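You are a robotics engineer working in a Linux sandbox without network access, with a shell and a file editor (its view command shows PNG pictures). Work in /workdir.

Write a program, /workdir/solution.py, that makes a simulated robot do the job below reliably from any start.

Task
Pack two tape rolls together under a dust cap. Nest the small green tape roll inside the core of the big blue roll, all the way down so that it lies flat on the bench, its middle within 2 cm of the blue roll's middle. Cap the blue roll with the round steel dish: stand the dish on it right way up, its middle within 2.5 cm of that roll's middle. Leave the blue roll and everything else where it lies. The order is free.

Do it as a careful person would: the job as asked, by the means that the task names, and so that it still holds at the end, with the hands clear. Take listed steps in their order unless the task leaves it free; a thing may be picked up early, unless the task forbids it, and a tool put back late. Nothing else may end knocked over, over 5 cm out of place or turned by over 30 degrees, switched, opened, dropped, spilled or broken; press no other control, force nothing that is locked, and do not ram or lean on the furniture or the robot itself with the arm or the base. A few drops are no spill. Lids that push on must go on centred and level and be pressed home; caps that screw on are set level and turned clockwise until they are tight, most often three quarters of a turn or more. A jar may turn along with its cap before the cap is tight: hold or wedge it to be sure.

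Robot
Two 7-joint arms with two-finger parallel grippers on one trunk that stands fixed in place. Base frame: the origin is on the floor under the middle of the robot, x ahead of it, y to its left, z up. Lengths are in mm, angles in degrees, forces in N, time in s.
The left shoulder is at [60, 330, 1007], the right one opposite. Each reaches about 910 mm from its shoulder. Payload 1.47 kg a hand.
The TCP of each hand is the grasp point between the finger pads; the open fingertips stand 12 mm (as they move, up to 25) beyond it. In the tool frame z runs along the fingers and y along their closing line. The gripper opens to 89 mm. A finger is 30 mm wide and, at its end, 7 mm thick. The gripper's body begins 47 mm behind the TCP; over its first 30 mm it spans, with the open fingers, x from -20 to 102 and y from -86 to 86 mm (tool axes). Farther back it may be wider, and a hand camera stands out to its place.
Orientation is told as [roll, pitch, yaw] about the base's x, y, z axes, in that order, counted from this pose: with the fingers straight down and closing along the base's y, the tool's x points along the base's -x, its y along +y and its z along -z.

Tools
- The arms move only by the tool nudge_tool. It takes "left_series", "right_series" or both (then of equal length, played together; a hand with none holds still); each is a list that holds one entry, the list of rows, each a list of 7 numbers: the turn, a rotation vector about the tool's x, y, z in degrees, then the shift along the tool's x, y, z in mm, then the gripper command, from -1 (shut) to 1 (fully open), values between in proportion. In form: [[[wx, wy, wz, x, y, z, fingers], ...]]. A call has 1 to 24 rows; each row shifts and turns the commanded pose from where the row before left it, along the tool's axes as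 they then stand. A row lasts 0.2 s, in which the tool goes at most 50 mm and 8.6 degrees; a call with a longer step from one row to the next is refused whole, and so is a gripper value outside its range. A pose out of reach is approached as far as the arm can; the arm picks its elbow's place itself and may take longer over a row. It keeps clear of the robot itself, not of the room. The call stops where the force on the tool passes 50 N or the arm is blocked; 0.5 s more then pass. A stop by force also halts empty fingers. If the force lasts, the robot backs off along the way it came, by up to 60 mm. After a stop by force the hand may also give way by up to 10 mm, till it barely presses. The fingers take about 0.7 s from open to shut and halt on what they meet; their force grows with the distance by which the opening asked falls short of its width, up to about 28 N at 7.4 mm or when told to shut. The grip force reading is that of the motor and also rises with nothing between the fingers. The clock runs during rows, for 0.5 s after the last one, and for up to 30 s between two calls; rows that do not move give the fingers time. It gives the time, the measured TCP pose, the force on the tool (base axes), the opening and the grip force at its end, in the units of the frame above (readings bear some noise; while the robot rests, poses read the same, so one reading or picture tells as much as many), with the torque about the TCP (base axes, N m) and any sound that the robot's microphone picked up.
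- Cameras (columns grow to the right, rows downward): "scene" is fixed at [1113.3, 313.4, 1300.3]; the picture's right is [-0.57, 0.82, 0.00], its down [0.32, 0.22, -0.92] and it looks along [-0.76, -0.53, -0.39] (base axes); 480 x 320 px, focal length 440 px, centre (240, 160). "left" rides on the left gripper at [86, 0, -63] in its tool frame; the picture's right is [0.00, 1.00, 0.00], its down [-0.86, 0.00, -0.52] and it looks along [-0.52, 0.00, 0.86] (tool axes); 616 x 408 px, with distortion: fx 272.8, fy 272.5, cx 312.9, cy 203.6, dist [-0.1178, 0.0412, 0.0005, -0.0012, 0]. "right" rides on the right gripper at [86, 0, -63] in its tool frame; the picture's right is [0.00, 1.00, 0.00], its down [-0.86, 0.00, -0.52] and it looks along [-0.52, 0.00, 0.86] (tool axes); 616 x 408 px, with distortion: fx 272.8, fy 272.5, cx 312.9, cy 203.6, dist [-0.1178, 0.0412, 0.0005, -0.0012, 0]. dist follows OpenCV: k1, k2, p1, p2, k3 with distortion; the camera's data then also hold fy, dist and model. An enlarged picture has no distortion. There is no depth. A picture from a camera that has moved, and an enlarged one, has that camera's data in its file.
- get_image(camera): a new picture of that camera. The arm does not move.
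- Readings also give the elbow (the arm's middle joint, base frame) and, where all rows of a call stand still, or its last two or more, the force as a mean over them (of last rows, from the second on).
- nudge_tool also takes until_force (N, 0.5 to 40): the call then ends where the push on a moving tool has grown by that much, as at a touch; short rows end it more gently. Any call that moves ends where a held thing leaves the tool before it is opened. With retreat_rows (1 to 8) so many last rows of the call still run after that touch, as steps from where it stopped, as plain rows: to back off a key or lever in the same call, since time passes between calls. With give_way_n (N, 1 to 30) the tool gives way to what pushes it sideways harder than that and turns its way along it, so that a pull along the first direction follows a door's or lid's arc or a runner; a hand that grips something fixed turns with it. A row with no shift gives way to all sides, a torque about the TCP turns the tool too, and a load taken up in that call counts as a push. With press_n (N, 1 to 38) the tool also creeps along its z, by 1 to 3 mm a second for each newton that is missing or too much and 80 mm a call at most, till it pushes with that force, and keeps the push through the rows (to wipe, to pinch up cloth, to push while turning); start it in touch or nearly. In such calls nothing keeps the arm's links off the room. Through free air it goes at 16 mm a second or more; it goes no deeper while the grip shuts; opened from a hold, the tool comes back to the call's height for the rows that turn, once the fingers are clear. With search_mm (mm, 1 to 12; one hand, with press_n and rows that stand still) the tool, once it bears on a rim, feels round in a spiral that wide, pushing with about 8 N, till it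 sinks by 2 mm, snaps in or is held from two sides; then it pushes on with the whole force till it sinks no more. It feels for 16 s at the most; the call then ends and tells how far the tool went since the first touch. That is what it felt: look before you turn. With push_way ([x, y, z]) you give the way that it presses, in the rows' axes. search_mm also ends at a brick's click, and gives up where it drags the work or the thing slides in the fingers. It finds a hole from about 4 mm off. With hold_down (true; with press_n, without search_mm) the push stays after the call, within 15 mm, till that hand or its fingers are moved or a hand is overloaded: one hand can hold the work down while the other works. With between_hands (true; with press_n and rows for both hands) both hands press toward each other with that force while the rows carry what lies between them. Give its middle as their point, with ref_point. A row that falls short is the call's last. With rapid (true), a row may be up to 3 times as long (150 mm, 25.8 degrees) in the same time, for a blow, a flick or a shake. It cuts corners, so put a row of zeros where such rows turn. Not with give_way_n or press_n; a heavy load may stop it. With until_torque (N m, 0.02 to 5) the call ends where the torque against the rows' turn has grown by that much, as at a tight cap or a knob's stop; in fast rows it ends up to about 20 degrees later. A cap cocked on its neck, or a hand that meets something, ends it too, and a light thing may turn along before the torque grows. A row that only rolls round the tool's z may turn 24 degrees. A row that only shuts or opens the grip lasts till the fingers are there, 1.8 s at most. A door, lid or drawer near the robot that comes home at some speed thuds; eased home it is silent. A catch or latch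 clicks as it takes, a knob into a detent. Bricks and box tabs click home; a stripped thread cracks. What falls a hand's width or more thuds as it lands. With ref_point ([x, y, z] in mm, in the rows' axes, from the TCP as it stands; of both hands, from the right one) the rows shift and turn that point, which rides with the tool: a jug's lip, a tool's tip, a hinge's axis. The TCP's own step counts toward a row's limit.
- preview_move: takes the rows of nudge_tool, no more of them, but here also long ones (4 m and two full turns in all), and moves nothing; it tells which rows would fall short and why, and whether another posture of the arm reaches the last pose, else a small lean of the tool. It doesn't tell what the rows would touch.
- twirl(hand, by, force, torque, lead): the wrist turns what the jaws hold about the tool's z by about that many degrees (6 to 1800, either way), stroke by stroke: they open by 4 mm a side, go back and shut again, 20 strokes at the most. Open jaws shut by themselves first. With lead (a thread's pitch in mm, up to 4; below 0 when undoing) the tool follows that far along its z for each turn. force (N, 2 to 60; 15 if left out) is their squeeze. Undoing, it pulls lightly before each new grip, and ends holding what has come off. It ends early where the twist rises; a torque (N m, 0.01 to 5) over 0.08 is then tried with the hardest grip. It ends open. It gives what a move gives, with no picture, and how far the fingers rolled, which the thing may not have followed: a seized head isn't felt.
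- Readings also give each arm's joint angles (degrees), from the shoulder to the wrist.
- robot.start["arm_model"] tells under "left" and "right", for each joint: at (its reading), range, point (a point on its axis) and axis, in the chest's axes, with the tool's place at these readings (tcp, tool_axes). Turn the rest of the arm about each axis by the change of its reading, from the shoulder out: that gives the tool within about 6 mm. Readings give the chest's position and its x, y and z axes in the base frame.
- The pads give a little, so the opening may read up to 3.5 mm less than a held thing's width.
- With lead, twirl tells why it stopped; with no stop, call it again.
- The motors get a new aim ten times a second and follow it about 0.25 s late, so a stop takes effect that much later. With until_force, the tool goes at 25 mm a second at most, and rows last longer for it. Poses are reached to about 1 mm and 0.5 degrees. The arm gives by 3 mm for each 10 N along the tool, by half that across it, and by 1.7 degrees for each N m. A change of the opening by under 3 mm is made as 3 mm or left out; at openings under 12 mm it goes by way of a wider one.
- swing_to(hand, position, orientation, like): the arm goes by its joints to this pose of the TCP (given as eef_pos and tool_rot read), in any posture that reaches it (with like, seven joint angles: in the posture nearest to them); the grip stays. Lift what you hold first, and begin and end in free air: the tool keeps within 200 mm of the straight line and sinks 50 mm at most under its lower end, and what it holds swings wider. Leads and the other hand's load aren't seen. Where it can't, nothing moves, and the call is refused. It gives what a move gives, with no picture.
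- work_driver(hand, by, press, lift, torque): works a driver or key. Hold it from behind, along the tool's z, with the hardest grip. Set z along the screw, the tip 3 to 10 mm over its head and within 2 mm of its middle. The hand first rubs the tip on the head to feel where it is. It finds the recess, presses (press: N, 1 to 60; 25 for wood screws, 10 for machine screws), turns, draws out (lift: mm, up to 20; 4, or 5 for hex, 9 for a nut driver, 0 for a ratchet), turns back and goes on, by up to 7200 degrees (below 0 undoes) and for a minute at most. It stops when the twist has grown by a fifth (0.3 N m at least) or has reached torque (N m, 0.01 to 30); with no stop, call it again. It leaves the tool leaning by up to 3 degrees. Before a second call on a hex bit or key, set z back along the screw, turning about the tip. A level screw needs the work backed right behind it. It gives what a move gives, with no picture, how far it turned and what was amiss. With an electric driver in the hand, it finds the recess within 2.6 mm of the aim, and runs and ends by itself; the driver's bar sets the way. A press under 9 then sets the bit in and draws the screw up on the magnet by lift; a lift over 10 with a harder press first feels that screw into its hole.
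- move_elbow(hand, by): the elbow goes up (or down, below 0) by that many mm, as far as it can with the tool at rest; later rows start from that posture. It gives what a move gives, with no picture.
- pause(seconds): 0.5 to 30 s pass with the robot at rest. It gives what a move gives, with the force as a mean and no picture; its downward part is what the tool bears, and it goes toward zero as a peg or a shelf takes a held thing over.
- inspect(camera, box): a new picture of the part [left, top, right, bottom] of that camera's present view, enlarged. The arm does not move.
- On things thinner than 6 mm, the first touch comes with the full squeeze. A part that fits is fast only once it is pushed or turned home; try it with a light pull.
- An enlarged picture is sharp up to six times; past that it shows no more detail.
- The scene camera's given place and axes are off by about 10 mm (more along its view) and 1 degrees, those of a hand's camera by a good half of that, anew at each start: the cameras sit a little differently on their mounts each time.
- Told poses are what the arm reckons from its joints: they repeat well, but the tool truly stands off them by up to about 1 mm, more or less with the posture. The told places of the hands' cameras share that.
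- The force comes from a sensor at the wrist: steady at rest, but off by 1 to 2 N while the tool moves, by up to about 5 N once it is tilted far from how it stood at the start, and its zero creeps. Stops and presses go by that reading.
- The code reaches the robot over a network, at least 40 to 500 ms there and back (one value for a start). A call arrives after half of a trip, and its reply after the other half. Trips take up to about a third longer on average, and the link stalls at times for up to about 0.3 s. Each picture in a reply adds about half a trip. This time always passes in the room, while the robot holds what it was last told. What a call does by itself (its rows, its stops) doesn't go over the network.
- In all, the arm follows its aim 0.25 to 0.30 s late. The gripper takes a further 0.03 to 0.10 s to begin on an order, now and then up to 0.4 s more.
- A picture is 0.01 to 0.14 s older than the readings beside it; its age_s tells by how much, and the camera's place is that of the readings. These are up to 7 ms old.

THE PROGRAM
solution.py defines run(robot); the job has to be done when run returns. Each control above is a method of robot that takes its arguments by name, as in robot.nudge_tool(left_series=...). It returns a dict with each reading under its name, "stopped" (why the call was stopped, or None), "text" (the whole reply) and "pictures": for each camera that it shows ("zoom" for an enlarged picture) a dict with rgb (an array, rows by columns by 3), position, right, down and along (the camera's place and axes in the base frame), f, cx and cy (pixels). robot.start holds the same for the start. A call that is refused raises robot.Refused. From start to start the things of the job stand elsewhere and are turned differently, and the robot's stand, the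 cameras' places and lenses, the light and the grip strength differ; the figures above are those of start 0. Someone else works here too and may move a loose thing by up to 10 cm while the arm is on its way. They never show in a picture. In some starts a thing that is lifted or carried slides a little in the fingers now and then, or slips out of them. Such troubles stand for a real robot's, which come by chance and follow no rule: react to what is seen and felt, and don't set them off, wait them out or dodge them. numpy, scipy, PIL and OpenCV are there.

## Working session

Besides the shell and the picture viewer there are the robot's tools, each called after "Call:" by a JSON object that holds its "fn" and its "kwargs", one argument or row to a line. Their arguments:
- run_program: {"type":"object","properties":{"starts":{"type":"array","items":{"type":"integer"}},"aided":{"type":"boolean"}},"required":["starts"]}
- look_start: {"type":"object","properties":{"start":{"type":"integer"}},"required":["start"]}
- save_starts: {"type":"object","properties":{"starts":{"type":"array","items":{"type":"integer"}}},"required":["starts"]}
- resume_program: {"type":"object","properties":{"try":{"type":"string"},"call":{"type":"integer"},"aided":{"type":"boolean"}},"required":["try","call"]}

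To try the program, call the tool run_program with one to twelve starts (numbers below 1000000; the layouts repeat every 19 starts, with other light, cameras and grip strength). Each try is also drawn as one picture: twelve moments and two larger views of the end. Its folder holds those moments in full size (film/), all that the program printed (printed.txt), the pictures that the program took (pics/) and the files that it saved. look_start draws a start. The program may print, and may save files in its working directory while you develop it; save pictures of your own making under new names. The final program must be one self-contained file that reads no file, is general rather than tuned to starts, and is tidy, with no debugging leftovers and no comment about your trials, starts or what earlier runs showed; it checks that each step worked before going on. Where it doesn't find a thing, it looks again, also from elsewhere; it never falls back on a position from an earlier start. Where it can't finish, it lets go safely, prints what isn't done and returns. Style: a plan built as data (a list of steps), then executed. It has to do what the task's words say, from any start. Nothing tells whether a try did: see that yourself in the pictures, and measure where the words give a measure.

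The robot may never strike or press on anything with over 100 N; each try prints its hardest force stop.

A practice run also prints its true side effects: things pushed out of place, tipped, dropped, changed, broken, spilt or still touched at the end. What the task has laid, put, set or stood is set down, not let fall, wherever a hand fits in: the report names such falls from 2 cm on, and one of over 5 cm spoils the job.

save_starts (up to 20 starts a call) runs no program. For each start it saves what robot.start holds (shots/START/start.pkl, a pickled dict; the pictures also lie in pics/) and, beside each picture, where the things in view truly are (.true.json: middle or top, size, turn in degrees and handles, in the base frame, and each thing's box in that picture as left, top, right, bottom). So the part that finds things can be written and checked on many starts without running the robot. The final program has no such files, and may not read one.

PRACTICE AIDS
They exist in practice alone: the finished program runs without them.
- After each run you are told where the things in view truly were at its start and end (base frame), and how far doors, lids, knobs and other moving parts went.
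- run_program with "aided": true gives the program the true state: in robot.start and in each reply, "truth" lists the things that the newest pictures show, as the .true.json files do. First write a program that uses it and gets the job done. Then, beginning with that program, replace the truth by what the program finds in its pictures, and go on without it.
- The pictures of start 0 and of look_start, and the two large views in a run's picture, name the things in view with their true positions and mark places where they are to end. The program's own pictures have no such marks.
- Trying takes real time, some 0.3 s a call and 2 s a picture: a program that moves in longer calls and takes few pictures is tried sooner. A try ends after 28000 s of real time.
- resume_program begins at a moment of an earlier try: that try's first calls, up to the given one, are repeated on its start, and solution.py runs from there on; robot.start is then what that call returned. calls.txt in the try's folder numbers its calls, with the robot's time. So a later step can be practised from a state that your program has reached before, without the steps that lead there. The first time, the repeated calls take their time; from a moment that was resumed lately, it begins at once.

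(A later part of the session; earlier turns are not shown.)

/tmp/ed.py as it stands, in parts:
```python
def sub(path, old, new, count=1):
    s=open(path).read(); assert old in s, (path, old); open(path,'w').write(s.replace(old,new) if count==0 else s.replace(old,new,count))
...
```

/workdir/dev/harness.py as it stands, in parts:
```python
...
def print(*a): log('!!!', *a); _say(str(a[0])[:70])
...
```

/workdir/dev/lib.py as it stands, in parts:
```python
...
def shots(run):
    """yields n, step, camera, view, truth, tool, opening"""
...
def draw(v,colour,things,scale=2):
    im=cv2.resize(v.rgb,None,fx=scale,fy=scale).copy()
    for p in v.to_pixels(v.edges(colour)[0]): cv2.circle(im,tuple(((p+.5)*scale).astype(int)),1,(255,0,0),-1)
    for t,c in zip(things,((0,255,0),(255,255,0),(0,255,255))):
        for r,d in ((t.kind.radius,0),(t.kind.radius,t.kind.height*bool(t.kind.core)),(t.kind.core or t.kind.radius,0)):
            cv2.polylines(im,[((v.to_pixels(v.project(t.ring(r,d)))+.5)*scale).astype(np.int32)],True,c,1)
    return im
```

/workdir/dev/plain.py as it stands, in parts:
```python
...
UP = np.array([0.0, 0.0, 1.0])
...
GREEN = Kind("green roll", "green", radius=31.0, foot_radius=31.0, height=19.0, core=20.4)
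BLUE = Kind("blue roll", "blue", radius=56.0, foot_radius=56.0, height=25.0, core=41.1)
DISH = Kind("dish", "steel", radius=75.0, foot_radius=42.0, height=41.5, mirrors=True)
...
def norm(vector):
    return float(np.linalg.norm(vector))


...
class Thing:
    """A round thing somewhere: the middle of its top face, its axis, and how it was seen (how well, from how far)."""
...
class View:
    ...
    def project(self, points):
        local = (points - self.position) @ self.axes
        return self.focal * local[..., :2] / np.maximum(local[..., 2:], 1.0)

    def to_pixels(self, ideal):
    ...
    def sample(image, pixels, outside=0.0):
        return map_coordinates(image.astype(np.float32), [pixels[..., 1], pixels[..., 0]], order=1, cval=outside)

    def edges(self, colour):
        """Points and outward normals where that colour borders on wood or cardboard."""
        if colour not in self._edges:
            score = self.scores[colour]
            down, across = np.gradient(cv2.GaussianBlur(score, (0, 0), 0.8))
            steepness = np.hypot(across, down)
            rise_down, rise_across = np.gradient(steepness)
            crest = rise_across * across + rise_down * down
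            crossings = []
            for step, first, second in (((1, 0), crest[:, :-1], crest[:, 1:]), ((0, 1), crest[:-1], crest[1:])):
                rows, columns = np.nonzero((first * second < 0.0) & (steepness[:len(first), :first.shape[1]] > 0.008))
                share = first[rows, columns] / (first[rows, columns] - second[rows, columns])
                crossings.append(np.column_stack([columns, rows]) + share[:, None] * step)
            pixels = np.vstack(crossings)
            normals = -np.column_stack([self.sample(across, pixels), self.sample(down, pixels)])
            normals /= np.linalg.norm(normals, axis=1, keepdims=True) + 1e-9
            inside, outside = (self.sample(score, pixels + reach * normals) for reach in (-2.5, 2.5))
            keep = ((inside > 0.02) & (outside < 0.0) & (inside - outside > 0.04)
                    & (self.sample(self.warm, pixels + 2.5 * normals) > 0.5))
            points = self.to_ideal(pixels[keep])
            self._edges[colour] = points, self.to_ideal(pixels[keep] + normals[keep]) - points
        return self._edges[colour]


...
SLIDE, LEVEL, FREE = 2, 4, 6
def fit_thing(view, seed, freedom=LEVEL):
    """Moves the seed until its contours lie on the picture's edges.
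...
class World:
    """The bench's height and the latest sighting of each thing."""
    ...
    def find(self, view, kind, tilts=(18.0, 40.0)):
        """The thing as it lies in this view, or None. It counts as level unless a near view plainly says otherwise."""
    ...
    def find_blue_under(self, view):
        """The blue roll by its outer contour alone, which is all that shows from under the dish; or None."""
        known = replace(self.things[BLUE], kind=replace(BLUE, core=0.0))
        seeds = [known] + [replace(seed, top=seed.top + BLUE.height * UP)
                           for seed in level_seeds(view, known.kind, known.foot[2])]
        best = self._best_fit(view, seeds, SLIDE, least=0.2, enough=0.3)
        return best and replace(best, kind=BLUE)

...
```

```bash
cd /workdir; cat dev/harness.py; echo ------; cat dev/exp_slide.py; echo -----; cat dev/t2.py; echo -----; cat dev/lib.py; echo ----; cat dev/pp.py; cat dev/build.sh; cat runs/026_start44/out.txt | tail -80
```

```text
# ---- dev harness
import pickle, time, traceback
_f = open('out.txt', 'w'); _say = print
def log(*a): _f.write(' '.join(map(str, a)) + '\n'); _f.flush()
def print(*a): log('!!!', *a); _say(str(a[0])[:70])
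np.set_printoptions(suppress=True, precision=1, linewidth=200)
class Proxy:
    def __init__(s, robot):
        s.r = robot; s.start = robot.start; s.Refused = robot.Refused; s.truth = {}; s.n = 0; s.pics = []; s.last = robot.start; s.take(robot.start)
    def take(s, rep):
        th = rep.get('truth', [])
        for t in th:
            if t['name'] == 'parts dish': s.truth[DISH] = t
            if t['name'] == 'masking tape': s.truth[BLUE] = t
        front = [t for t in th if t['name'] == 'bench front']
        if front: s.x0 = front[0]['top'][0]
        tp = [t for t in th if t['name'] == 'insulating tape' and not (t['yaw'] == -90 and t['tilt'] == 0 and t['centre'][2] == 869)] or [t for t in th if t['name'] == 'insulating tape' and len([u for u in th if u['name'] == 'insulating tape']) == 2 and t['centre'][1] == max(u['centre'][1] for u in th if u['name'] == 'insulating tape')]
        if tp: s.truth[GREEN] = tp[0]
    def tr(s): return ' '.join(f"{k.colour[0]}{[int(x) for x in t['centre']]}{'/%d' % t['tilt'] if t['tilt'] else ''}" for k, t in s.truth.items()).replace(', ', ',')
    def __getattr__(s, name):
        def call(**k):
            s.n += 1
            try: rep = getattr(s.r, name)(**k)
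            except s.Refused as e: log('  REFUSED', name, e); raise
            s.take(rep)
            h = k.get('hand') or ('left' if 'left_series' in k else 'right' if 'right_series' in k else None)
            if name == 'get_image':
                s.pics.append((s.n, s.step, rep, {a: b for a, b in s.last.items() if a != 'pictures'}, {a.name: b for a, b in s.truth.items()})); log('  ', s.n, 'pic', k['camera'])
            elif h and h + '_eef_pos' in rep:
                s.last = rep
                extra = [x for x in rep['text'].split('\n') if not x.startswith(('t:', 'left_', 'right_', 'chest', 'left joints', 'right joints'))]
                log('  ', s.n, name[:5], 't', rep['t'], h[0], rep[h + '_eef_pos'], [round(x) for x in rep[h + '_tool_rot']], 'F', rep[h + '_contact_force'], 'o', rep[h + '_opening'], rep[h + '_gripper_force'], s.tr(), str(extra)[:200].replace('the force on the tool changed by as much as was asked', 'TOUCH')[:90] if extra else '')
            return rep
        return call
def _wrap(fn):
    def go(job, *a, **kw):
        p = job.rig.robot; p.step = fn.__name__; t0 = time.process_time()
        log('>', fn.__name__, *(f'{x.hand} {x.kind.name}' for x in a if isinstance(x, Transfer)))
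        try: return fn(job, *a, **kw)
        finally:
            log('   =', f'cpu {time.process_time() - t0:.1f} bench {job.world.bench or 0:.1f}', *(f"| {k.colour[0]} {t.middle - p.truth[k]['centre'] if k in p.truth else t.middle} t{t.tilt:.0f} s{t.support:.2f}" for k, t in job.world.things.items()),
                *([job.rig.mount_error, job.transfer and job.transfer.grasp and (round(job.transfer.grasp.cost, 1), job.transfer.grasp.spin)] if fn.__name__ in ('approach',) else []))
    return go
_steps_of = steps_of
def steps_of(t, acts): return [Step(_wrap(_hooks.get(s.action.__name__, s.action)), t) for s in _steps_of(t, acts)]
_hooks = {}
survey = _wrap(survey); let_go = _wrap(let_go)
_run = run
def run(robot):
    p = Proxy(robot); p.step = ''
    try: _run(p)
    except Exception: log(traceback.format_exc()); raise
    finally: pickle.dump(p.pics, open('pics.pkl', 'wb'))
------

_carry_to = carry_to; _rows = rows_between; _arm = [None]; _left = None
def rows_between(a, b, f, shares):
    rows = _rows(a, b, f, shares)
    if _arm[0]:
        rows[0][6] = _arm[0] / 44.4 - 1; _arm[0] = None
    return rows
def carry_to(job, t, point, spin=0.0, speed=100.0):
    global _left
    if _left is None:
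        rng = np.random.default_rng(int(job.world.things[BLUE].top[1] // 5) + 1000)
        _left = [(rng.uniform(60, 150), rng.uniform(9, 14)) for _ in range(3)]
    if t.kind is DISH and _left and job.world.things[DISH].offset_from(job.world.things[BLUE]) < _left[0][0] and speed > 100:
        d, _arm[0] = _left.pop(0); log('LOOSEN', d, _arm[0])
    return _carry_to(job, t, point, spin, speed)
-----
exec(open('/workdir/dev/lib.py').read())
for run in sorted(sum([glob.glob(f'/workdir/runs/{a}_start*') for a in sys.argv[1:]],[])):
    o=''
    for n,step,h,mk,T,tool,op in shots(run):
        if step in('align','confirm') and op<30:
            v=mk(); w=World(); w.bench=860
            res=[]
            for d in ((0,0,0),(6,-6,0),(-30,25,0),(50,50,0)):
                w.things[BLUE]=Thing(BLUE,T[BLUE][0]+12.5*UP+d); f=w.find_blue_under(v)
                res.append('-' if f is None else f'{norm(f.middle-T[BLUE][0]):.0f}/{f.support:.2f}')
            o+=f' | {n}{step[0]} '+' '.join(res)
    print(run[-11:],o)
-----
import pickle, json, sys, time, glob, re
exec(''.join(open(f'/workdir/src/{n}.py').read() for n in ('a_head','b_vision','c_rig','d_world','e_job')))
np.set_printoptions(suppress=True,precision=1,linewidth=200)
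KINDS={k.name:k for k in (GREEN,BLUE,DISH)}
def toolpose(r,h): return Pose(np.array(r[h+'_eef_pos']),Rotation.from_euler('xyz',r[h+'_tool_rot'],degrees=True).as_matrix()@TOOL_DOWN)
def shots(run):
    """yields n, step, camera, view, truth, tool, opening"""
    cal={h:[] for h in HANDS}; err={h:np.zeros(3) for h in HANDS}
    for n,step,rep,last,tr in pickle.load(open(run+'/pics.pkl','rb')):
        h,pic=list(rep['pictures'].items())[0]
        T={KINDS[k]:(np.array(t['centre'])+(0,0,.5*(k!='dish')),t['tilt']) for k,t in tr.items()}
        if h=='scene': yield n,step,h,(lambda pic=pic:View(pic)),T,None,None; continue
        tool=toolpose(last,h)
        if step in('survey','approach') and len(cal[h])<3: cal[h].append((View(pic),tool,last[h+'_opening'])); err[h]=camera_mount_error(cal[h])
        def mk(pic=pic,d=tool.axes@err[h]):
            v=View(pic,d); v.rgb=pic['rgb']; return v
        yield n,step,h,mk,T,tool,last[h+'_opening']
def draw(v,colour,things,scale=2):
    im=cv2.resize(v.rgb,None,fx=scale,fy=scale).copy()
    for p in v.to_pixels(v.edges(colour)[0]): cv2.circle(im,tuple(((p+.5)*scale).astype(int)),1,(255,0,0),-1)
    for t,c in zip(things,((0,255,0),(255,255,0),(0,255,255))):
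        for r,d in ((t.kind.radius,0),(t.kind.radius,t.kind.height*bool(t.kind.core)),(t.kind.core or t.kind.radius,0)):
            cv2.polylines(im,[((v.to_pixels(v.project(t.ring(r,d)))+.5)*scale).astype(np.int32)],True,c,1)
    return im
----
import pickle,sys,numpy as np
from PIL import Image
ims=[]
for a in sys.argv[2:]:
    run,n=a.split(':')
    for k,step,rep,last,tr in pickle.load(open(f'/workdir/runs/{run}/pics.pkl','rb')):
        if k==int(n): ims.append(Image.fromarray(list(rep['pictures'].values())[0]['rgb']))
c=int(sys.argv[1]); im=Image.new('RGB',(616*c,408*((len(ims)+c-1)//c)))
for k,i in enumerate(ims): im.paste(i,((k%c)*616,(k//c)*408))
im.save('/tmp/g.png')
#!/bin/bash
cd /workdir; cat src/a_head.py src/b_vision.py src/c_rig.py src/d_world.py src/e_job.py > dev/plain.py
if [ "$1" = log ]; then cat dev/plain.py dev/harness.py $2 > solution.py; else cp dev/plain.py solution.py; fi
python3 -c "import ast;ast.parse(open('/workdir/solution.py').read())"; wc -l solution.py
   218 nudge t 223.6 l [461.5, 48.6, 941.4] [-20, 0, 45] F [-0.5, -0.2, -3.0] o 4.3 26.1 s[512,0,925]/1 b[512,0,872] g[517,7,869] 
   219 pic left
   220 nudge t 228.4 l [593.7, 423.8, 939.9] [-20, 0, 59] F [-0.5, -0.3, -3.2] o 4.3 26.2 s[655,389,925]/1 b[512,0,872] g[517,7,869] 
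   221 nudge t 229.3 l [593.6, 423.3, 939.8] [-20, 0, 59] F [-0.5, -0.5, -3.3] o 4.3 26.3 s[654,388,925]/1 b[512,0,872] g[517,7,869] 
   222 nudge t 232.8 l [594.1, 423.1, 896.3] [-20, 0, 59] F [-0.5, -0.5, -1.9] o 4.0 26.8 s[655,388,881]/1 b[512,0,872] g[517,7,869] ["stopped in row 14 (left hand): TOUCH; the commanded pose now lies on the row's line, as 
   223 nudge t 233.8 l [594.2, 423.1, 896.4] [-20, 0, 59] F [-0.9, -0.6, -2.1] o 4.0 25.9 s[655,388,881]/1 b[512,0,872] g[517,7,869] 
   224 nudge t 234.9 l [594.2, 423.1, 896.4] [-20, 0, 59] F [-0.8, -0.3, -0.2] o 24.0 0.1 s[655,388,881] b[512,0,872] g[517,7,869] 
   225 nudge t 236.3 l [580.8, 431.3, 937.0] [-20, 0, 59] F [-0.7, -0.3, -0.2] o 24.0 0.0 s[655,388,881] b[512,0,872] g[517,7,869] 
   226 nudge t 237.7 l [581.3, 431.3, 1041.3] [-20, 0, 59] F [-0.6, -0.5, -0.5] o 24.0 0.1 s[655,388,881] b[512,0,872] g[517,7,869] 
   = cpu 0.1 bench 860.6 | s [-141.2 -386.7   44. ] t1 s0.00 | b [1.1 2.  1.1] t0 s0.22 | g [15.5 26.2  1.1] t0 s0.82
> survey
   227 pic left
   228 pic right
   229 pic scene
   230 swing t 240.0 l [469.9, 89.5, 1129.7] [0, 0, 5] F [-0.6, -0.1, 0.3] o 24.0 0.0 s[655,388,881] b[512,0,872] g[517,7,869] 
   231 pic left
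   = cpu 0.7 bench 860.6 | s [1.1 1.8 0.4] t0 s1.00 | b [1.1 2.  1.1] t0 s0.22 | g [15.5 26.2  1.1] t0 s0.82
> make_room left dish
   = cpu 0.0 bench 860.6 | s [1.1 1.8 0.4] t0 s1.00 | b [1.1 2.  1.1] t0 s0.22 | g [15.5 26.2  1.1] t0 s0.82
> approach left dish
   232 swing t 242.8 l [556.3, 319.9, 1027.4] [20, 0, 0] F [-0.2, -0.1, 0.6] o 24.0 0.0 s[655,388,881] b[512,0,872] g[517,7,869] 
   233 nudge t 244.8 l [556.4, 321.2, 1027.4] [20, 0, 0] F [-0.3, -0.1, 0.4] o 28.1 0.0 s[655,388,881] b[512,0,872] g[517,7,869] 
   234 pic left
   = cpu 0.8 bench 860.6 | s [ 0.1 -0.3  0.4] t0 s0.75 | b [1.1 2.  1.1] t0 s0.22 | g [15.5 26.2  1.1] t0 s0.82 {'left': array([-8.8, -3.5,  3.5]), 'right': array([-5.2, -0.8,  0. ])} (np.float64(4.0), -15.0)
> hover left dish
   235 nudge t 247.0 l [655.3, 302.6, 937.3] [20, 0, 0] F [0.2, -0.2, 0.7] o 28.1 0.1 s[655,388,881] b[512,0,872] g[517,7,869] 
   236 pic left
   = cpu 0.0 bench 860.6 | s [-1.2 -1.9  0.4] t0 s0.89 | b [1.1 2.  1.1] t0 s0.22 | g [15.5 26.2  1.1] t0 s0.82
> descend left dish
   237 nudge t 249.9 l [654.2, 316.9, 897.0] [20, 0, 0] F [0.0, -0.1, 0.7] o 28.1 0.0 s[655,388,881] b[512,0,872] g[517,7,869] 
   238 pic left
   = cpu 0.1 bench 860.6 | s [-1.2 -1.9  0.4] t0 s0.81 | b [1.1 2.  1.1] t0 s0.22 | g [15.5 26.2  1.1] t0 s0.82
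> close left dish
   239 nudge t 251.4 l [654.1, 316.8, 896.7] [20, 0, 0] F [1.0, 1.0, 1.5] o 6.0 27.6 s[654,387,881] b[512,0,872] g[517,7,869] 
   240 pic left
   = cpu 0.0 bench 860.6 | s [-0.2 -0.9  0.4] t0 s0.81 | b [1.1 2.  1.1] t0 s0.22 | g [15.5 26.2  1.1] t0 s0.82
> lift left dish
   241 nudge t 252.9 l [653.5, 316.5, 940.6] [20, 0, 0] F [-0.2, -0.1, -2.3] o 6.0 27.9 s[654,387,924]/1 b[512,0,872] g[517,7,869] 
   242 pic left
   = cpu 0.0 bench 860.6 | s [-0.3 -0.2 -0.2] t1 s0.67 | b [1.1 2.  1.1] t0 s0.22 | g [15.5 26.2  1.1] t0 s0.82
> carry left dish
   243 nudge t 256.4 l [552.6, 72.7, 941.0] [20, 0, -9] F [0.2, 0.3, -2.2] o 6.0 27.8 s[564,142,925] b[512,0,872] g[517,7,869] 
   244 pic left
   245 nudge t 257.6 l [541.5, 44.5, 942.2] [20, 0, -11] F [-0.2, -0.6, -2.3] o 6.0 27.3 s[555,114,927] b[512,0,872] g[517,7,869] 
   246 pic left
   247 nudge t 258.7 l [530.1, 16.5, 941.8] [20, 0, -12] F [-0.1, -0.1, -2.5] o 6.0 27.6 s[544,86,926] b[512,0,872] g[517,7,869] 
   248 pic left
   249 nudge t 259.9 l [519.4, -11.2, 942.1] [20, 0, -13] F [-0.2, 0.2, -2.5] o 6.0 28.0 s[535,57,926] b[512,0,872] g[517,7,869] 
   250 pic left
   251 nudge t 261.2 l [507.0, -39.2, 942.0] [20, 0, -14] F [-0.2, -0.1, -2.6] o 6.0 27.1 s[524,30,926] b[512,0,872] g[517,7,869] 
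   252 pic left
   253 nudge t 262.5 l [494.4, -66.6, 942.5] [20, 0, -15] F [-0.2, 0.1, -2.5] o 6.0 28.0 s[513,2,927] b[512,0,872] g[517,7,869] 
   254 pic left
   255 nudge t 263.7 l [493.2, -68.2, 942.3] [20, 0, -15] F [-0.2, 0.0, -2.4] o 6.0 27.0 s[511,0,926] b[512,0,872] g[517,7,869] 
   256 pic left
   = cpu 0.7 bench 860.6 | s [-0.3 -0.3 -0.6] t1 s0.64 | b [-0.9 -0.6  1.1] t0 s0.49 | g [15.5 26.2  1.1] t0 s0.82
> align left dish
   257 pic left
   = cpu 0.0 bench 860.6 | s [-0.3 -0.3 -0.6] t1 s0.64 | b [-0.7 -0.7  1.1] t0 s0.36 | g [15.5 26.2  1.1] t0 s0.82
> check_nest left dish
   = cpu 0.0 bench 860.6 | s [-0.3 -0.3 -0.6] t1 s0.64 | b [-0.7 -0.7  1.1] t0 s0.36 | g [15.5 26.2  1.1] t0 s0.82
> lower left dish
   258 nudge t 266.0 l [493.9, -68.6, 921.5] [20, 0, -15] F [-0.3, -0.2, -1.4] o 6.0 27.8 s[512,0,906] b[512,0,872] g[517,7,869] ["stopped in row 8 (left hand): TOUCH; the commanded pose now lies on the row's line, as f
   = cpu 0.0 bench 860.6 | s [-0.6 -0.7 -1.3] t1 s0.00 | b [-0.7 -0.7  1.1] t0 s0.36 | g [15.5 26.2  1.1] t0 s0.82
> check_centred left dish
   259 pic left
   = cpu 0.0 bench 860.6 | s [-0.6 -0.7 -1.3] t1 s0.00 | b [-0.6 -0.8  1.1] t0 s0.39 | g [15.5 26.2  1.1] t0 s0.82
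> release left dish
   260 nudge t 267.3 l [493.4, -68.2, 921.5] [20, 0, -15] F [-0.2, -0.2, 0.5] o 24.0 0.0 s[512,0,906] b[512,0,872] g[517,7,869] 
   = cpu 0.0 bench 860.6 | s [-0.6 -0.7 -1.3] t1 s0.00 | b [-0.6 -0.8  1.1] t0 s0.39 | g [15.5 26.2  1.1] t0 s0.82
> withdraw left dish
   261 nudge t 268.7 l [489.1, -82.8, 962.7] [20, 0, -15] F [-0.3, 0.0, 0.4] o 24.0 0.0 s[512,0,906] b[512,0,872] g[517,7,869] 
   = cpu 0.0 bench 860.6 | s [-0.6 -0.7 -1.3] t1 s0.00 | b [-0.6 -0.8  1.1] t0 s0.39 | g [15.5 26.2  1.1] t0 s0.82
> confirm left dish
   262 pic left
   = cpu 0.1 bench 860.6 | s [-1.6 -1.6  0.4] t0 s0.86 | b [-0.5 -1.   1.1] t0 s0.28 | g [15.5 26.2  1.1] t0 s0.82
> rise left dish
   263 nudge t 270.0 l [489.7, -82.8, 1039.8] [20, 0, -15] F [-0.3, -0.4, 0.0] o 24.0 0.0 s[512,0,906] b[512,0,872] g[517,7,869] 
   = cpu 0.0 bench 860.6 | s [-1.6 -1.6  0.4] t0 s0.86 | b [-0.5 -1.   1.1] t0 s0.28 | g [15.5 26.2  1.1] t0 s0.82
   264 swing t 272.1 l [379.7, 480.0, 1130.1] [0, 0, 55] F [-0.4, -0.2, 0.2] o 24.0 0.0 s[512,0,906] b[512,0,872] g[517,7,869] 
```

```bash
cd /workdir; grep -n -B8 "does not show" runs/026_start44/out.txt | cut -c1-200; grep -n -B6 "does not show" runs/026_start48/out.txt | cut -c1-200; grep -n -B12 "green roll has slid" runs/026_start46/out.txt | cut -c1-200
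```

```text
227-   132 nudge t 140.4 l [463.8, 46.1, 945.1] [-20, 0, 45] F [-0.5, -0.3, -3.2] o 6.0 27.9 s[515,-4,925]/1 b[512,0,872] g[517,7,869] 
228-   133 pic left
229-   134 nudge t 141.6 l [463.4, 44.2, 946.2] [-20, 0, 45] F [-0.6, -0.4, -3.0] o 6.0 27.7 s[514,-6,926]/1 b[512,0,872] g[517,7,869] 
230-   135 pic left
231-   = cpu 0.7 bench 860.6 | s [ 1.9  1.1 -0.1] t1 s0.64 | b [ 3.5 -4.2  1.1] t0 s0.53 | g [15.5 26.2  1.1] t0 s0.82
232-> align left dish
233-   136 pic left
234-   = cpu 0.1 bench 860.6 | s [ 1.9  1.1 -0.1] t1 s0.64 | b [ 3.5 -4.2  1.1] t0 s0.53 | g [15.5 26.2  1.1] t0 s0.82
235:!!! Setback: the blue roll does not show where it should.
--
289-   173 nudge t 179.6 l [463.6, 43.7, 941.0] [-20, 0, 45] F [-0.5, -0.2, -3.4] o 6.0 28.0 s[513,-6,925]/1 b[512,0,872] g[517,7,869] 
290-   174 pic left
291-   = cpu 0.7 bench 860.6 | s [1.9 1.6 0.2] t1 s0.64 | b [ 3.5 -4.2  1.1] t0 s0.53 | g [15.5 26.2  1.1] t0 s0.82
292-> align left dish
293-   175 pic left
294-   176 nudge t 180.8 l [461.9, 49.4, 941.2] [-20, 0, 45] F [-0.6, -0.4, -3.2] o 6.0 27.7 s[511,0,925]/1 b[512,0,872] g[517,7,869] 
295-   177 pic left
296-   = cpu 0.1 bench 860.6 | s [2.3 1.3 0.3] t1 s0.67 | b [1.1 2.  1.1] t0 s0.22 | g [15.5 26.2  1.1] t0 s0.82
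297:!!! Setback: the blue roll does not show where it should.
--
349-   212 nudge t 220.3 l [469.6, 75.3, 940.4] [-20, 0, 46] F [-0.3, -0.1, -3.3] o 4.3 26.4 s[521,28,924]/1 b[512,0,872] g[517,7,869] 
350-   213 pic left
351-   214 nudge t 221.4 l [461.6, 48.5, 941.8] [-20, 0, 45] F [-0.4, -0.4, -3.1] o 4.3 26.5 s[512,0,926]/1 b[512,0,872] g[517,7,869] 
352-   215 pic left
353-   = cpu 0.5 bench 860.6 | s [1.9 1.2 0.4] t1 s0.64 | b [1.1 2.  1.1] t0 s0.22 | g [15.5 26.2  1.1] t0 s0.82
354-> align left dish
355-   216 pic left
356-   = cpu 0.0 bench 860.6 | s [1.9 1.2 0.4] t1 s0.64 | b [1.1 2.  1.1] t0 s0.22 | g [15.5 26.2  1.1] t0 s0.82
357:!!! Setback: the blue roll does not show where it should.
191-   107 nudge t 114.5 l [378.9, -61.8, 952.8] [-18, 6, 30] F [-0.4, -0.1, -2.8] o 3.2 25.1 s[416,-125,925]/2 b[419,-124,872] g[420,-116,869] 
192-   108 pic left
193-   = cpu 1.3 bench 860.5 | s [-2.8  5.5  1.4] t0 s0.64 | b [-6.3  4.9  1. ] t0 s0.81 | g [-1.4  2.1  1. ] t0 s0.83
194-> align left dish
195-   109 pic left
196-   = cpu 0.1 bench 860.5 | s [-2.8  5.5  2.4] t0 s0.64 | b [-6.3  4.9  1. ] t0 s0.81 | g [-1.4  2.1  1. ] t0 s0.83
197:!!! Setback: the blue roll does not show where it should.
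--
246-   141 nudge t 151.3 r [383.4, -63.9, 940.5] [-19, 0, 30] F [-0.5, 0.1, -3.0] o 6.0 27.5 s[418,-124,924]/1 b[419,-125,872] g[419,-117,869] 
247-   142 pic right
248-   = cpu 0.3 bench 860.5 | s [ 0.4 -1.4 -0.3] t1 s0.61 | b [-0.5 -0.4  1. ] t0 s0.47 | g [-0.4  3.1  1. ] t0 s0.83
249-> align right dish
250-   143 pic right
251-   = cpu 0.0 bench 860.5 | s [ 0.4 -0.4 -0.3] t1 s0.61 | b [-0.5 -0.4  1. ] t0 s0.47 | g [-0.4  3.1  1. ] t0 s0.83
252:!!! Setback: the blue roll does not show where it should.
19-   10 nudge t 15.0 r [536.4, -251.4, 875.9] [0, 0, -30] F [-0.3, -0.3, 1.3] o 79.9 0.6 s[509,141,881] b[446,-71,872] g[538,-252,869] ["stopped in row 12 (right hand): TOUCH; the commanded pose now 
20-   11 nudge t 16.0 r [538.3, -250.9, 889.4] [0, 0, -30] F [0.0, 0.0, 0.2] o 79.9 0.0 s[509,141,881] b[446,-71,872] g[538,-252,869] 
21-   12 pic right
22-   = cpu 0.1 bench 860.5 | s [3.2 3.1 0.2] t0 s1.00 | b [1.8 3.5 1. ] t0 s1.00 | g [-0.2  0.7  1. ] t0 s0.97
23-> close right green roll
24-   13 nudge t 17.6 r [538.4, -250.9, 889.3] [0, 0, -30] F [-0.2, 0.0, 0.1] o 59.9 27.8 s[509,141,881] b[446,-71,872] g[538,-251,870] 
25-   14 pic right
26-   = cpu 0.0 bench 860.5 | s [3.2 3.1 0.2] t0 s1.00 | b [1.8 3.5 1. ] t0 s1.00 | g [-0.2 -0.3 -0. ] t0 s0.97
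27-> lift right green roll
28-   15 nudge t 18.9 r [538.7, -251.1, 926.8] [0, 0, -30] F [0.1, 0.0, 0.1] o 57.2 2.6 s[509,141,881] b[446,-71,872] g[540,-250,873]/7 
29-   16 pic right
30-   = cpu 0.3 bench 860.5 | s [3.2 3.1 0.2] t0 s1.00 | b [1.8 3.5 1. ] t0 s1.00 | g [-1.9 -2.5 36.5] t0 s0.00
31:!!! Setback: the green roll has slid in the fingers.
```

```bash
cd /workdir; cat > dev/sh_blue.py <<'E'
exec(open('/workdir/dev/lib.py').read())
ims=[]
for a in sys.argv[1:]:
    run,ns=a.split(':'); ns=[int(x) for x in ns.split(',')]
    for n,step,h,mk,T,tool,op in shots('/workdir/runs/'+run):
        if n in ns:
            v=mk(); ims.append(draw(v,'blue',[Thing(BLUE,T[BLUE][0]+12.5*UP)],scale=1))
c=2
H=(len(ims)+c-1)//c
im=np.zeros((408*H,616*c,3),np.uint8)
for k,i in enumerate(ims): im[(k//c)*408:(k//c+1)*408,(k%c)*616:(k%c+1)*616]=i
cv2.imwrite('/tmp/g.png',im[...,::-1])
E
python3 dev/sh_blue.py 026_start44:136,257 026_start48:109,143
```

```text
(no output)
```

View /tmp/g.png

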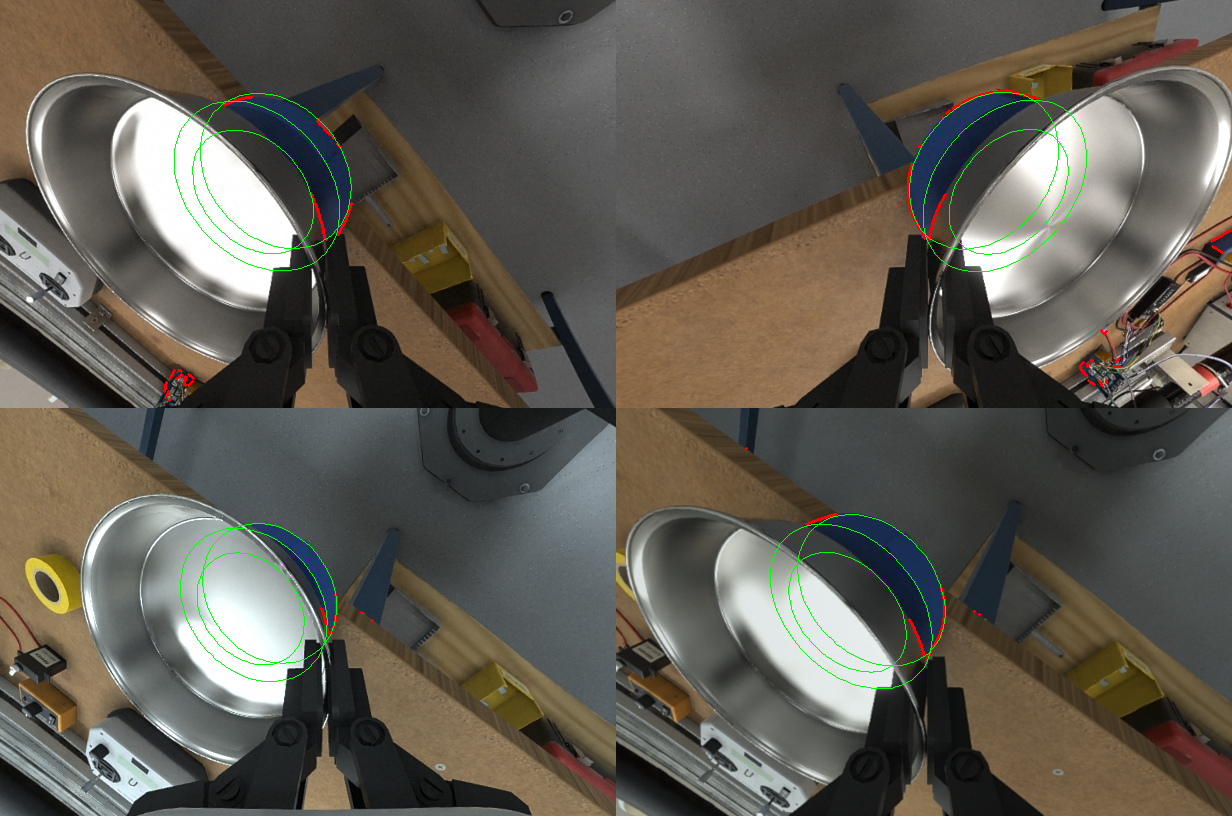

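```bash
cd /workdir; cat /tmp/ed.py; cat > dev/t7.py <<'E'
exec(open('/workdir/dev/lib.py').read())
from multiprocessing import Pool
def one(run):
    out=[]
    for n,step,h,mk,T,tool,op in shots(run):
        if h=='scene' or BLUE not in T or DISH not in T: continue
        under = step in('align','confirm','check_centred','carry') and op<30 and norm((T[DISH][0]-T[BLUE][0])[:2])<25
        v=mk(); w=World(); w.bench=860.5
        if under:
            for d in ((0,0,0),(6,-6,0),(-30,25,0),(50,50,0)):
                w.things[BLUE]=Thing(BLUE,T[BLUE][0]+12.5*UP+d); f=w.find_blue_under(v)
                out.append((run[-11:],n,'u',d[0],-1 if f is None else norm((f.middle-T[BLUE][0])[:2]),0 if f is None else f.support, 0))
        else:
            w.things[BLUE]=Thing(BLUE,T[BLUE][0]+12.5*UP+(5,5,0)); f=w.find(v,BLUE)
            out.append((run[-11:],n,'f',0,-1 if f is None else norm((f.middle-T[BLUE][0])[:2]),0 if f is None else f.support, norm(v.position-T[BLUE][0])))
    return out
runs=sorted(sum([glob.glob(f'/workdir/runs/{a}_start*') for a in sys.argv[2:]],[]))
with Pool(6) as p: res=sum(p.map(one,runs),[])
pickle.dump(res,open(sys.argv[1],'wb'))
for k,d in (('u',0),('u',6),('u',-30),('u',50),('f',0)):
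    r=[x for x in res if x[2]==k and x[3]==d]; e=np.array([x[4] for x in r]); ok=e>=0
    lim=np.array([6+0.02*x[6] for x in r])
    print(k,d,len(r),'missed',(~ok).sum(),'med',np.median(e[ok]).round(2),'bad',[(x[0],x[1],round(x[4]),round(x[5],2)) for x,l in zip(r,lim) if x[4]>l][:12])
E
nproc; ls runs | cut -c1-3 | uniq -c | tr '\n' ' '; time OMP_NUM_THREADS=1 python3 dev/t7.py /tmp/r0.pkl 022 023 024 025 026
```

```text
def sub(path, old, new, count=1):
    s=open(path).read(); assert old in s, (path, old); open(path,'w').write(s.replace(old,new) if count==0 else s.replace(old,new,count))
def cut(path, first, last, new=''):
    s=open(path).read(); i=s.index(first); j=s.index(last,i) if last else len(s); open(path,'w').write(s[:i]+new+s[j:])
A,V,R,W,J=('/workdir/src/'+n for n in ('a_head.py','b_vision.py','c_rig.py','d_world.py','e_job.py'))
2
      1 002       3 003       1 004       1 005       3 006       8 007       6 008       2 009       6 010       4 011       1 012       2 013       1 014       3 015       4 016       2 017       4 018       3 019       3 020       3 021       6 022       4 023       2 024       2 025       4 026 u 0 84 missed 15 med 1.1 bad []
u 6 84 missed 15 med 1.1 bad []
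u -30 84 missed 15 med 1.1 bad []
u 50 84 missed 15 med 1.1 bad []
f 0 874 missed 503 med 1.07 bad []
real	0m57.912s
user	1m46.308s
sys	0m5.634s
```

```bash
cd /workdir; cat > /tmp/e1.py <<'E'
exec(open('/tmp/ed.py').read())
sub(V,'''        """Points and outward normals where that colour borders on wood or cardboard."""''',
'''        """Points and outward normals where that colour borders on wood or cardboard, or ends very plainly."""''')
sub(V,'''            keep = ((inside > 0.02) & (outside < 0.0) & (inside - outside > 0.04)
                    & (self.sample(self.warm, pixels + 2.5 * normals) > 0.5))
''','''            on_wood = self.sample(self.warm, pixels + 2.5 * normals) > 0.5
            keep = (inside > np.where(on_wood, 0.02, 0.09)) & (outside < 0.0) & (inside - outside > 0.04)
''')
E
python3 /tmp/e1.py; time OMP_NUM_THREADS=1 python3 dev/t7.py /tmp/r1.pkl 022 023 024 025 026; python3 dev/sh_blue.py 026_start44:136,257 026_start48:109,143
```

```text
u 0 84 missed 0 med 1.13 bad []
u 6 84 missed 0 med 1.13 bad []
u -30 84 missed 0 med 1.13 bad []
u 50 84 missed 0 med 1.13 bad []
f 0 874 missed 496 med 1.09 bad []
real	1m5.429s
user	2m1.822s
sys	0m5.458s
```

View /tmp/g.png

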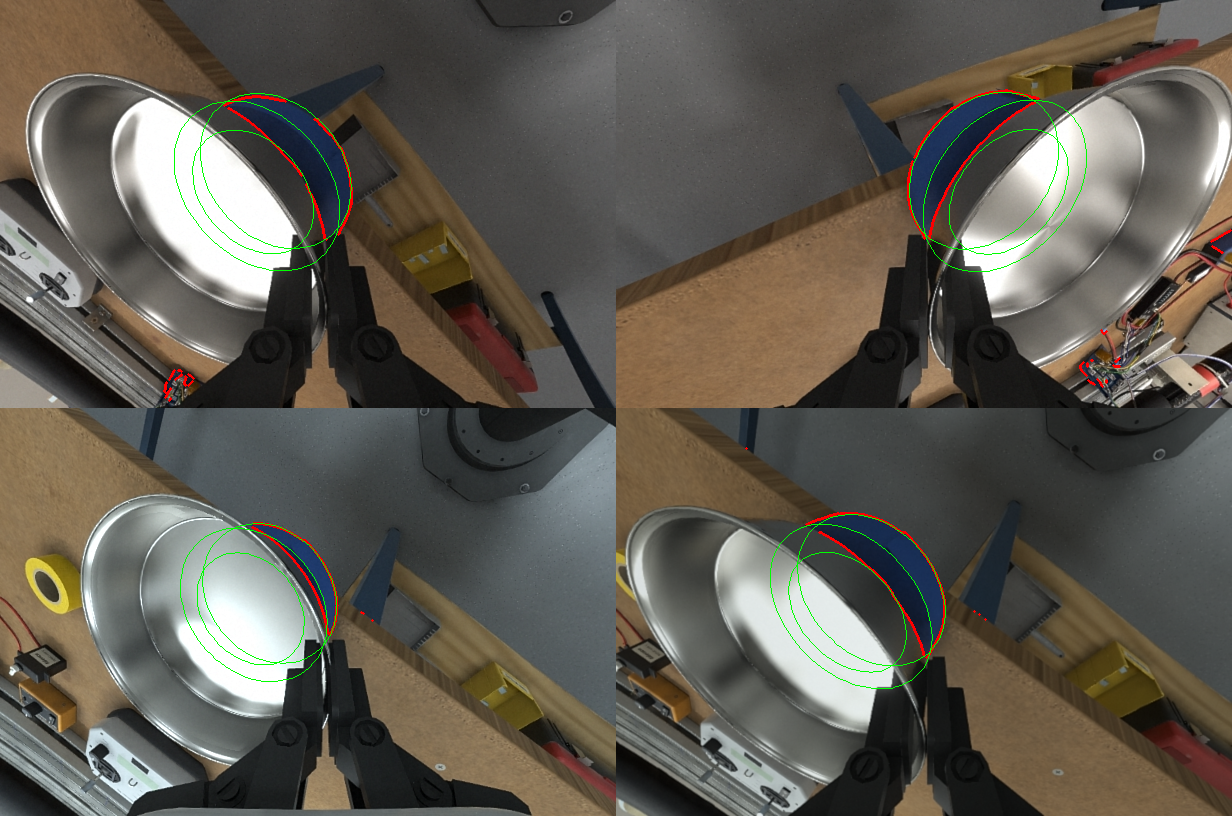

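```bash
cd /workdir; cat > dev/t8.py <<'E'
import sys
src=open('/workdir/dev/lib.py').read()
if sys.argv[1]=='old': src=src.replace("exec(''.join(open(f'/workdir/src/{n}.py').read() for","exec(''.join(open(f'/workdir/src/{n}.py').read().replace('0.02, 0.09','0.02, 9') for")
exec(src)
from multiprocessing import Pool
def one(run):
    out=[]
    for n,step,h,mk,T,tool,op in shots(run):
        if h=='scene' or GREEN not in T or BLUE not in T: continue
        g,tilt=T[GREEN]
        v=mk(); w=World(); w.bench=860.5
        d=norm(v.position-g)
        px=v.to_pixels(v.project(g))
        if not (0<px[0]<616 and 0<px[1]<408) or d>450: continue
        w.things[BLUE]=Thing(BLUE,T[BLUE][0]+12.5*UP)
        if step in('lift','carry','align','close') and 55<op<66:
            f=fit_thing(v,Thing(GREEN,g+9.5*UP+(1,1,0)),FREE)
            out.append((run[-11:],n,'held',norm(f.middle-g),f.support,d,f.tilt-tilt))
        elif step in ('approach','hover','descend','confirm','survey') and op>60:
            w.things[GREEN]=Thing(GREEN,g+9.5*UP+(5,5,0)); f=w.find(v,GREEN)
            out.append((run[-11:],n,step,-1 if f is None else norm((f.middle-g)),0 if f is None else f.support,d,0 if f is None else f.tilt-tilt))
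    return out
runs=sorted(sum([glob.glob(f'/workdir/runs/{a}_start*') for a in sys.argv[2:]],[]))
with Pool(2) as p: res=sum(p.map(one,runs),[])
for k in ('held','survey','approach','hover','descend','confirm'):
    r=[x for x in res if x[2]==k]; e=np.array([x[3] for x in r]); ok=e>=0
    print(k,len(r),'missed',(~ok).sum(),'med',np.median(e[ok]).round(2),'sup',np.percentile([x[4] for x in r],[5,50]).round(2).tolist(),'bad',[(x[0],x[1],round(x[3]),round(x[4],2),round(x[6])) for x in r if x[3]>3+0.02*x[5] or abs(x[6])>5][:8])
E
for m in old new; do OMP_NUM_THREADS=1 python3 dev/t8.py $m 010 011 012 013 014 022 023 024 025 026; done
```

```text
multiprocessing.pool.RemoteTraceback: 
"""
Traceback (most recent call last):
  File "/workdir/dev/t8.py", line 8, in one
    for n,step,h,mk,T,tool,op in shots(run):
                                 ~~~~~^^^^^
  File "<string>", line 9, in shots
FileNotFoundError: [Errno 2] No such file or directory: '/workdir/runs/012_start25/pics.pkl'
"""

The above exception was the direct cause of the following exception:

Traceback (most recent call last):
  File "/workdir/dev/t8.py", line 24, in <module>
    with Pool(2) as p: res=sum(p.map(one,runs),[])
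                               ~~~~~^^^^^^^^^^
FileNotFoundError: [Errno 2] No such file or directory: '/workdir/runs/012_start25/pics.pkl'
multiprocessing.pool.RemoteTraceback: 
"""
Traceback (most recent call last):
  File "/workdir/dev/t8.py", line 8, in one
    for n,step,h,mk,T,tool,op in shots(run):
                                 ~~~~~^^^^^
  File "<string>", line 9, in shots
FileNotFoundError: [Errno 2] No such file or directory: '/workdir/runs/012_start25/pics.pkl'
"""

The above exception was the direct cause of the following exception:

Traceback (most recent call last):
  File "/workdir/dev/t8.py", line 24, in <module>
    with Pool(2) as p: res=sum(p.map(one,runs),[])
                               ~~~~~^^^^^^^^^^
FileNotFoundError: [Errno 2] No such file or directory: '/workdir/runs/012_start25/pics.pkl'
```

```bash
cd /workdir; for m in old new; do OMP_NUM_THREADS=1 python3 dev/t8.py $m 010 013 014 022 023 024 025 026 2>&1 | tail -8; done
```

```text
    with Pool(2) as p: res=sum(p.map(one,runs),[])
                               ~~~~~^^^^^^^^^^
    return self._map_async(func, iterable, mapstar, chunksize).get()
           ~~~~~~~~~~~~~~~~~~~~~~~~~~~~~~~~~~~~~~~~~~~~~~~~~~~~~~~^^
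    raise self._value
FileNotFoundError: [Errno 2] No such file or directory: '/workdir/runs/014_start25/pics.pkl'
    with Pool(2) as p: res=sum(p.map(one,runs),[])
                               ~~~~~^^^^^^^^^^
    return self._map_async(func, iterable, mapstar, chunksize).get()
           ~~~~~~~~~~~~~~~~~~~~~~~~~~~~~~~~~~~~~~~~~~~~~~~~~~~~~~~^^
    raise self._value
FileNotFoundError: [Errno 2] No such file or directory: '/workdir/runs/014_start25/pics.pkl'
```

```bash
cd /workdir; sed -i "s#^with Pool#runs=[r for r in runs if glob.glob(r+'/pics.pkl')]\nwith Pool#" dev/t8.py dev/t7.py; for m in old new; do OMP_NUM_THREADS=1 python3 dev/t8.py $m 010 013 022 023 024 025 026 2>&1 | tail -8; done
```

```text
held 180 missed 0 med 1.28 sup [0.74, 0.83] bad [('010_start26', 15, 9, 0.99, 11)]
survey 119 missed 35 med 3.32 sup [0.0, 0.97] bad [('023_start46', 43, 31, 0.79, 0)]
approach 42 missed 0 med 1.29 sup [0.85, 0.97] bad []
hover 41 missed 0 med 0.97 sup [0.74, 0.96] bad [('010_start22', 9, 12, 0.88, 0), ('022_start40', 9, 8, 0.78, 0)]
descend 36 missed 0 med 0.91 sup [0.88, 0.97] bad []
confirm 18 missed 0 med 1.07 sup [0.79, 0.82] bad []
held 180 missed 0 med 1.27 sup [0.75, 0.86] bad [('010_start26', 15, 9, 0.99, 11)]
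survey 119 missed 35 med 3.32 sup [0.0, 0.97] bad [('023_start46', 43, 31, 0.79, 0)]
approach 42 missed 0 med 1.31 sup [0.89, 0.97] bad []
hover 41 missed 0 med 0.96 sup [0.78, 0.96] bad [('010_start22', 9, 12, 0.88, 0), ('022_start40', 9, 8, 0.78, 0)]
descend 36 missed 0 med 0.91 sup [0.92, 0.97] bad []
confirm 18 missed 0 med 1.06 sup [0.79, 0.82] bad []
```

```bash
cd /workdir; dev/build.sh; awk 'length>120{print FILENAME":"FNR": "length": "$0}' src/*.py; python3 - <<'E'
import ast,re,collections
s=open('/workdir/solution.py').read(); t=ast.parse(s)
names=set()
for n in ast.walk(t):
    if isinstance(n,(ast.FunctionDef,ast.ClassDef)): names.add(n.name)
    if isinstance(n,ast.Name) and isinstance(n.ctx,ast.Store): names.add(n.id)
    if isinstance(n,ast.Attribute) and isinstance(n.ctx,ast.Store): names.add(n.attr)
    if isinstance(n,(ast.Import,ast.ImportFrom)): names|={a.asname or a.name for a in n.names}
print([n for n in names if len(re.findall(r'\b'+n+r'\b',s))<2])
for f in ast.walk(t):
    if isinstance(f,ast.FunctionDef):
        loads={n.id for n in ast.walk(f) if isinstance(n,ast.Name) and isinstance(n.ctx,ast.Load)}
        st={n.id for n in ast.walk(f) if isinstance(n,ast.Name) and isinstance(n.ctx,ast.Store)}|{a.arg for a in f.args.args}
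        u=st-loads-{'_','self'}
        if u: print(f.name,u)
E
```

```text
1357 solution.py
src/b_vision.py:103: 123:     """How alike two pictures of one camera are within an outline (pixels), from -1 to 1; the dark fingers are left out."""
src/b_vision.py:203: 128:     tally = cv2.GaussianBlur(np.histogram2d(*votes.T, bins=limits, weights=weights)[0], (0, 0), 0.05 * kind.radius / cell + 0.7)
src/c_rig.py:10: 122:     """Points on both fingers (tool frame), for a profile of (half width, way out from the pad, way back from the tip)."""
src/d_world.py:60: 124:             heights = view.position[2] - np.geomspace(200.0, 600.0, 8) if self.bench is None else [self.bench + kind.height]
src/d_world.py:117: 124:         return thing.kind is not BLUE and BLUE in self.things and thing.offset_from(self.things[BLUE]) < BLUE.radius + reach
src/d_world.py:182: 124:         spots = [np.append(blue.top[:2] + reach * way, self.bench) for reach in (170.0, 230.0, 300.0) for way in circle(24)]
src/d_world.py:183: 125:         spots = [spot for spot in spots if all(norm((spot - other.top)[:2]) > radius + other.kind.radius for other in others)
src/d_world.py:188: 122:         """The other things that this one passes over or close by on that way, each with the first point where it does."""
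src/d_world.py:203: 125:                 least = min(least, np.max([radii - kind.radius, kind.core - radii, local[:, 2] - kind.height], axis=0).min())
src/e_job.py:201: 121:     """Carries the thing to its goal; near a roll it goes in short strides, so that a sag shows before it shoves that."""
src/e_job.py:255: 122:     """Lowers the roll until the fingertips stand on the blue one; any deeper, they would jam in the core as they open."""
['run']
```

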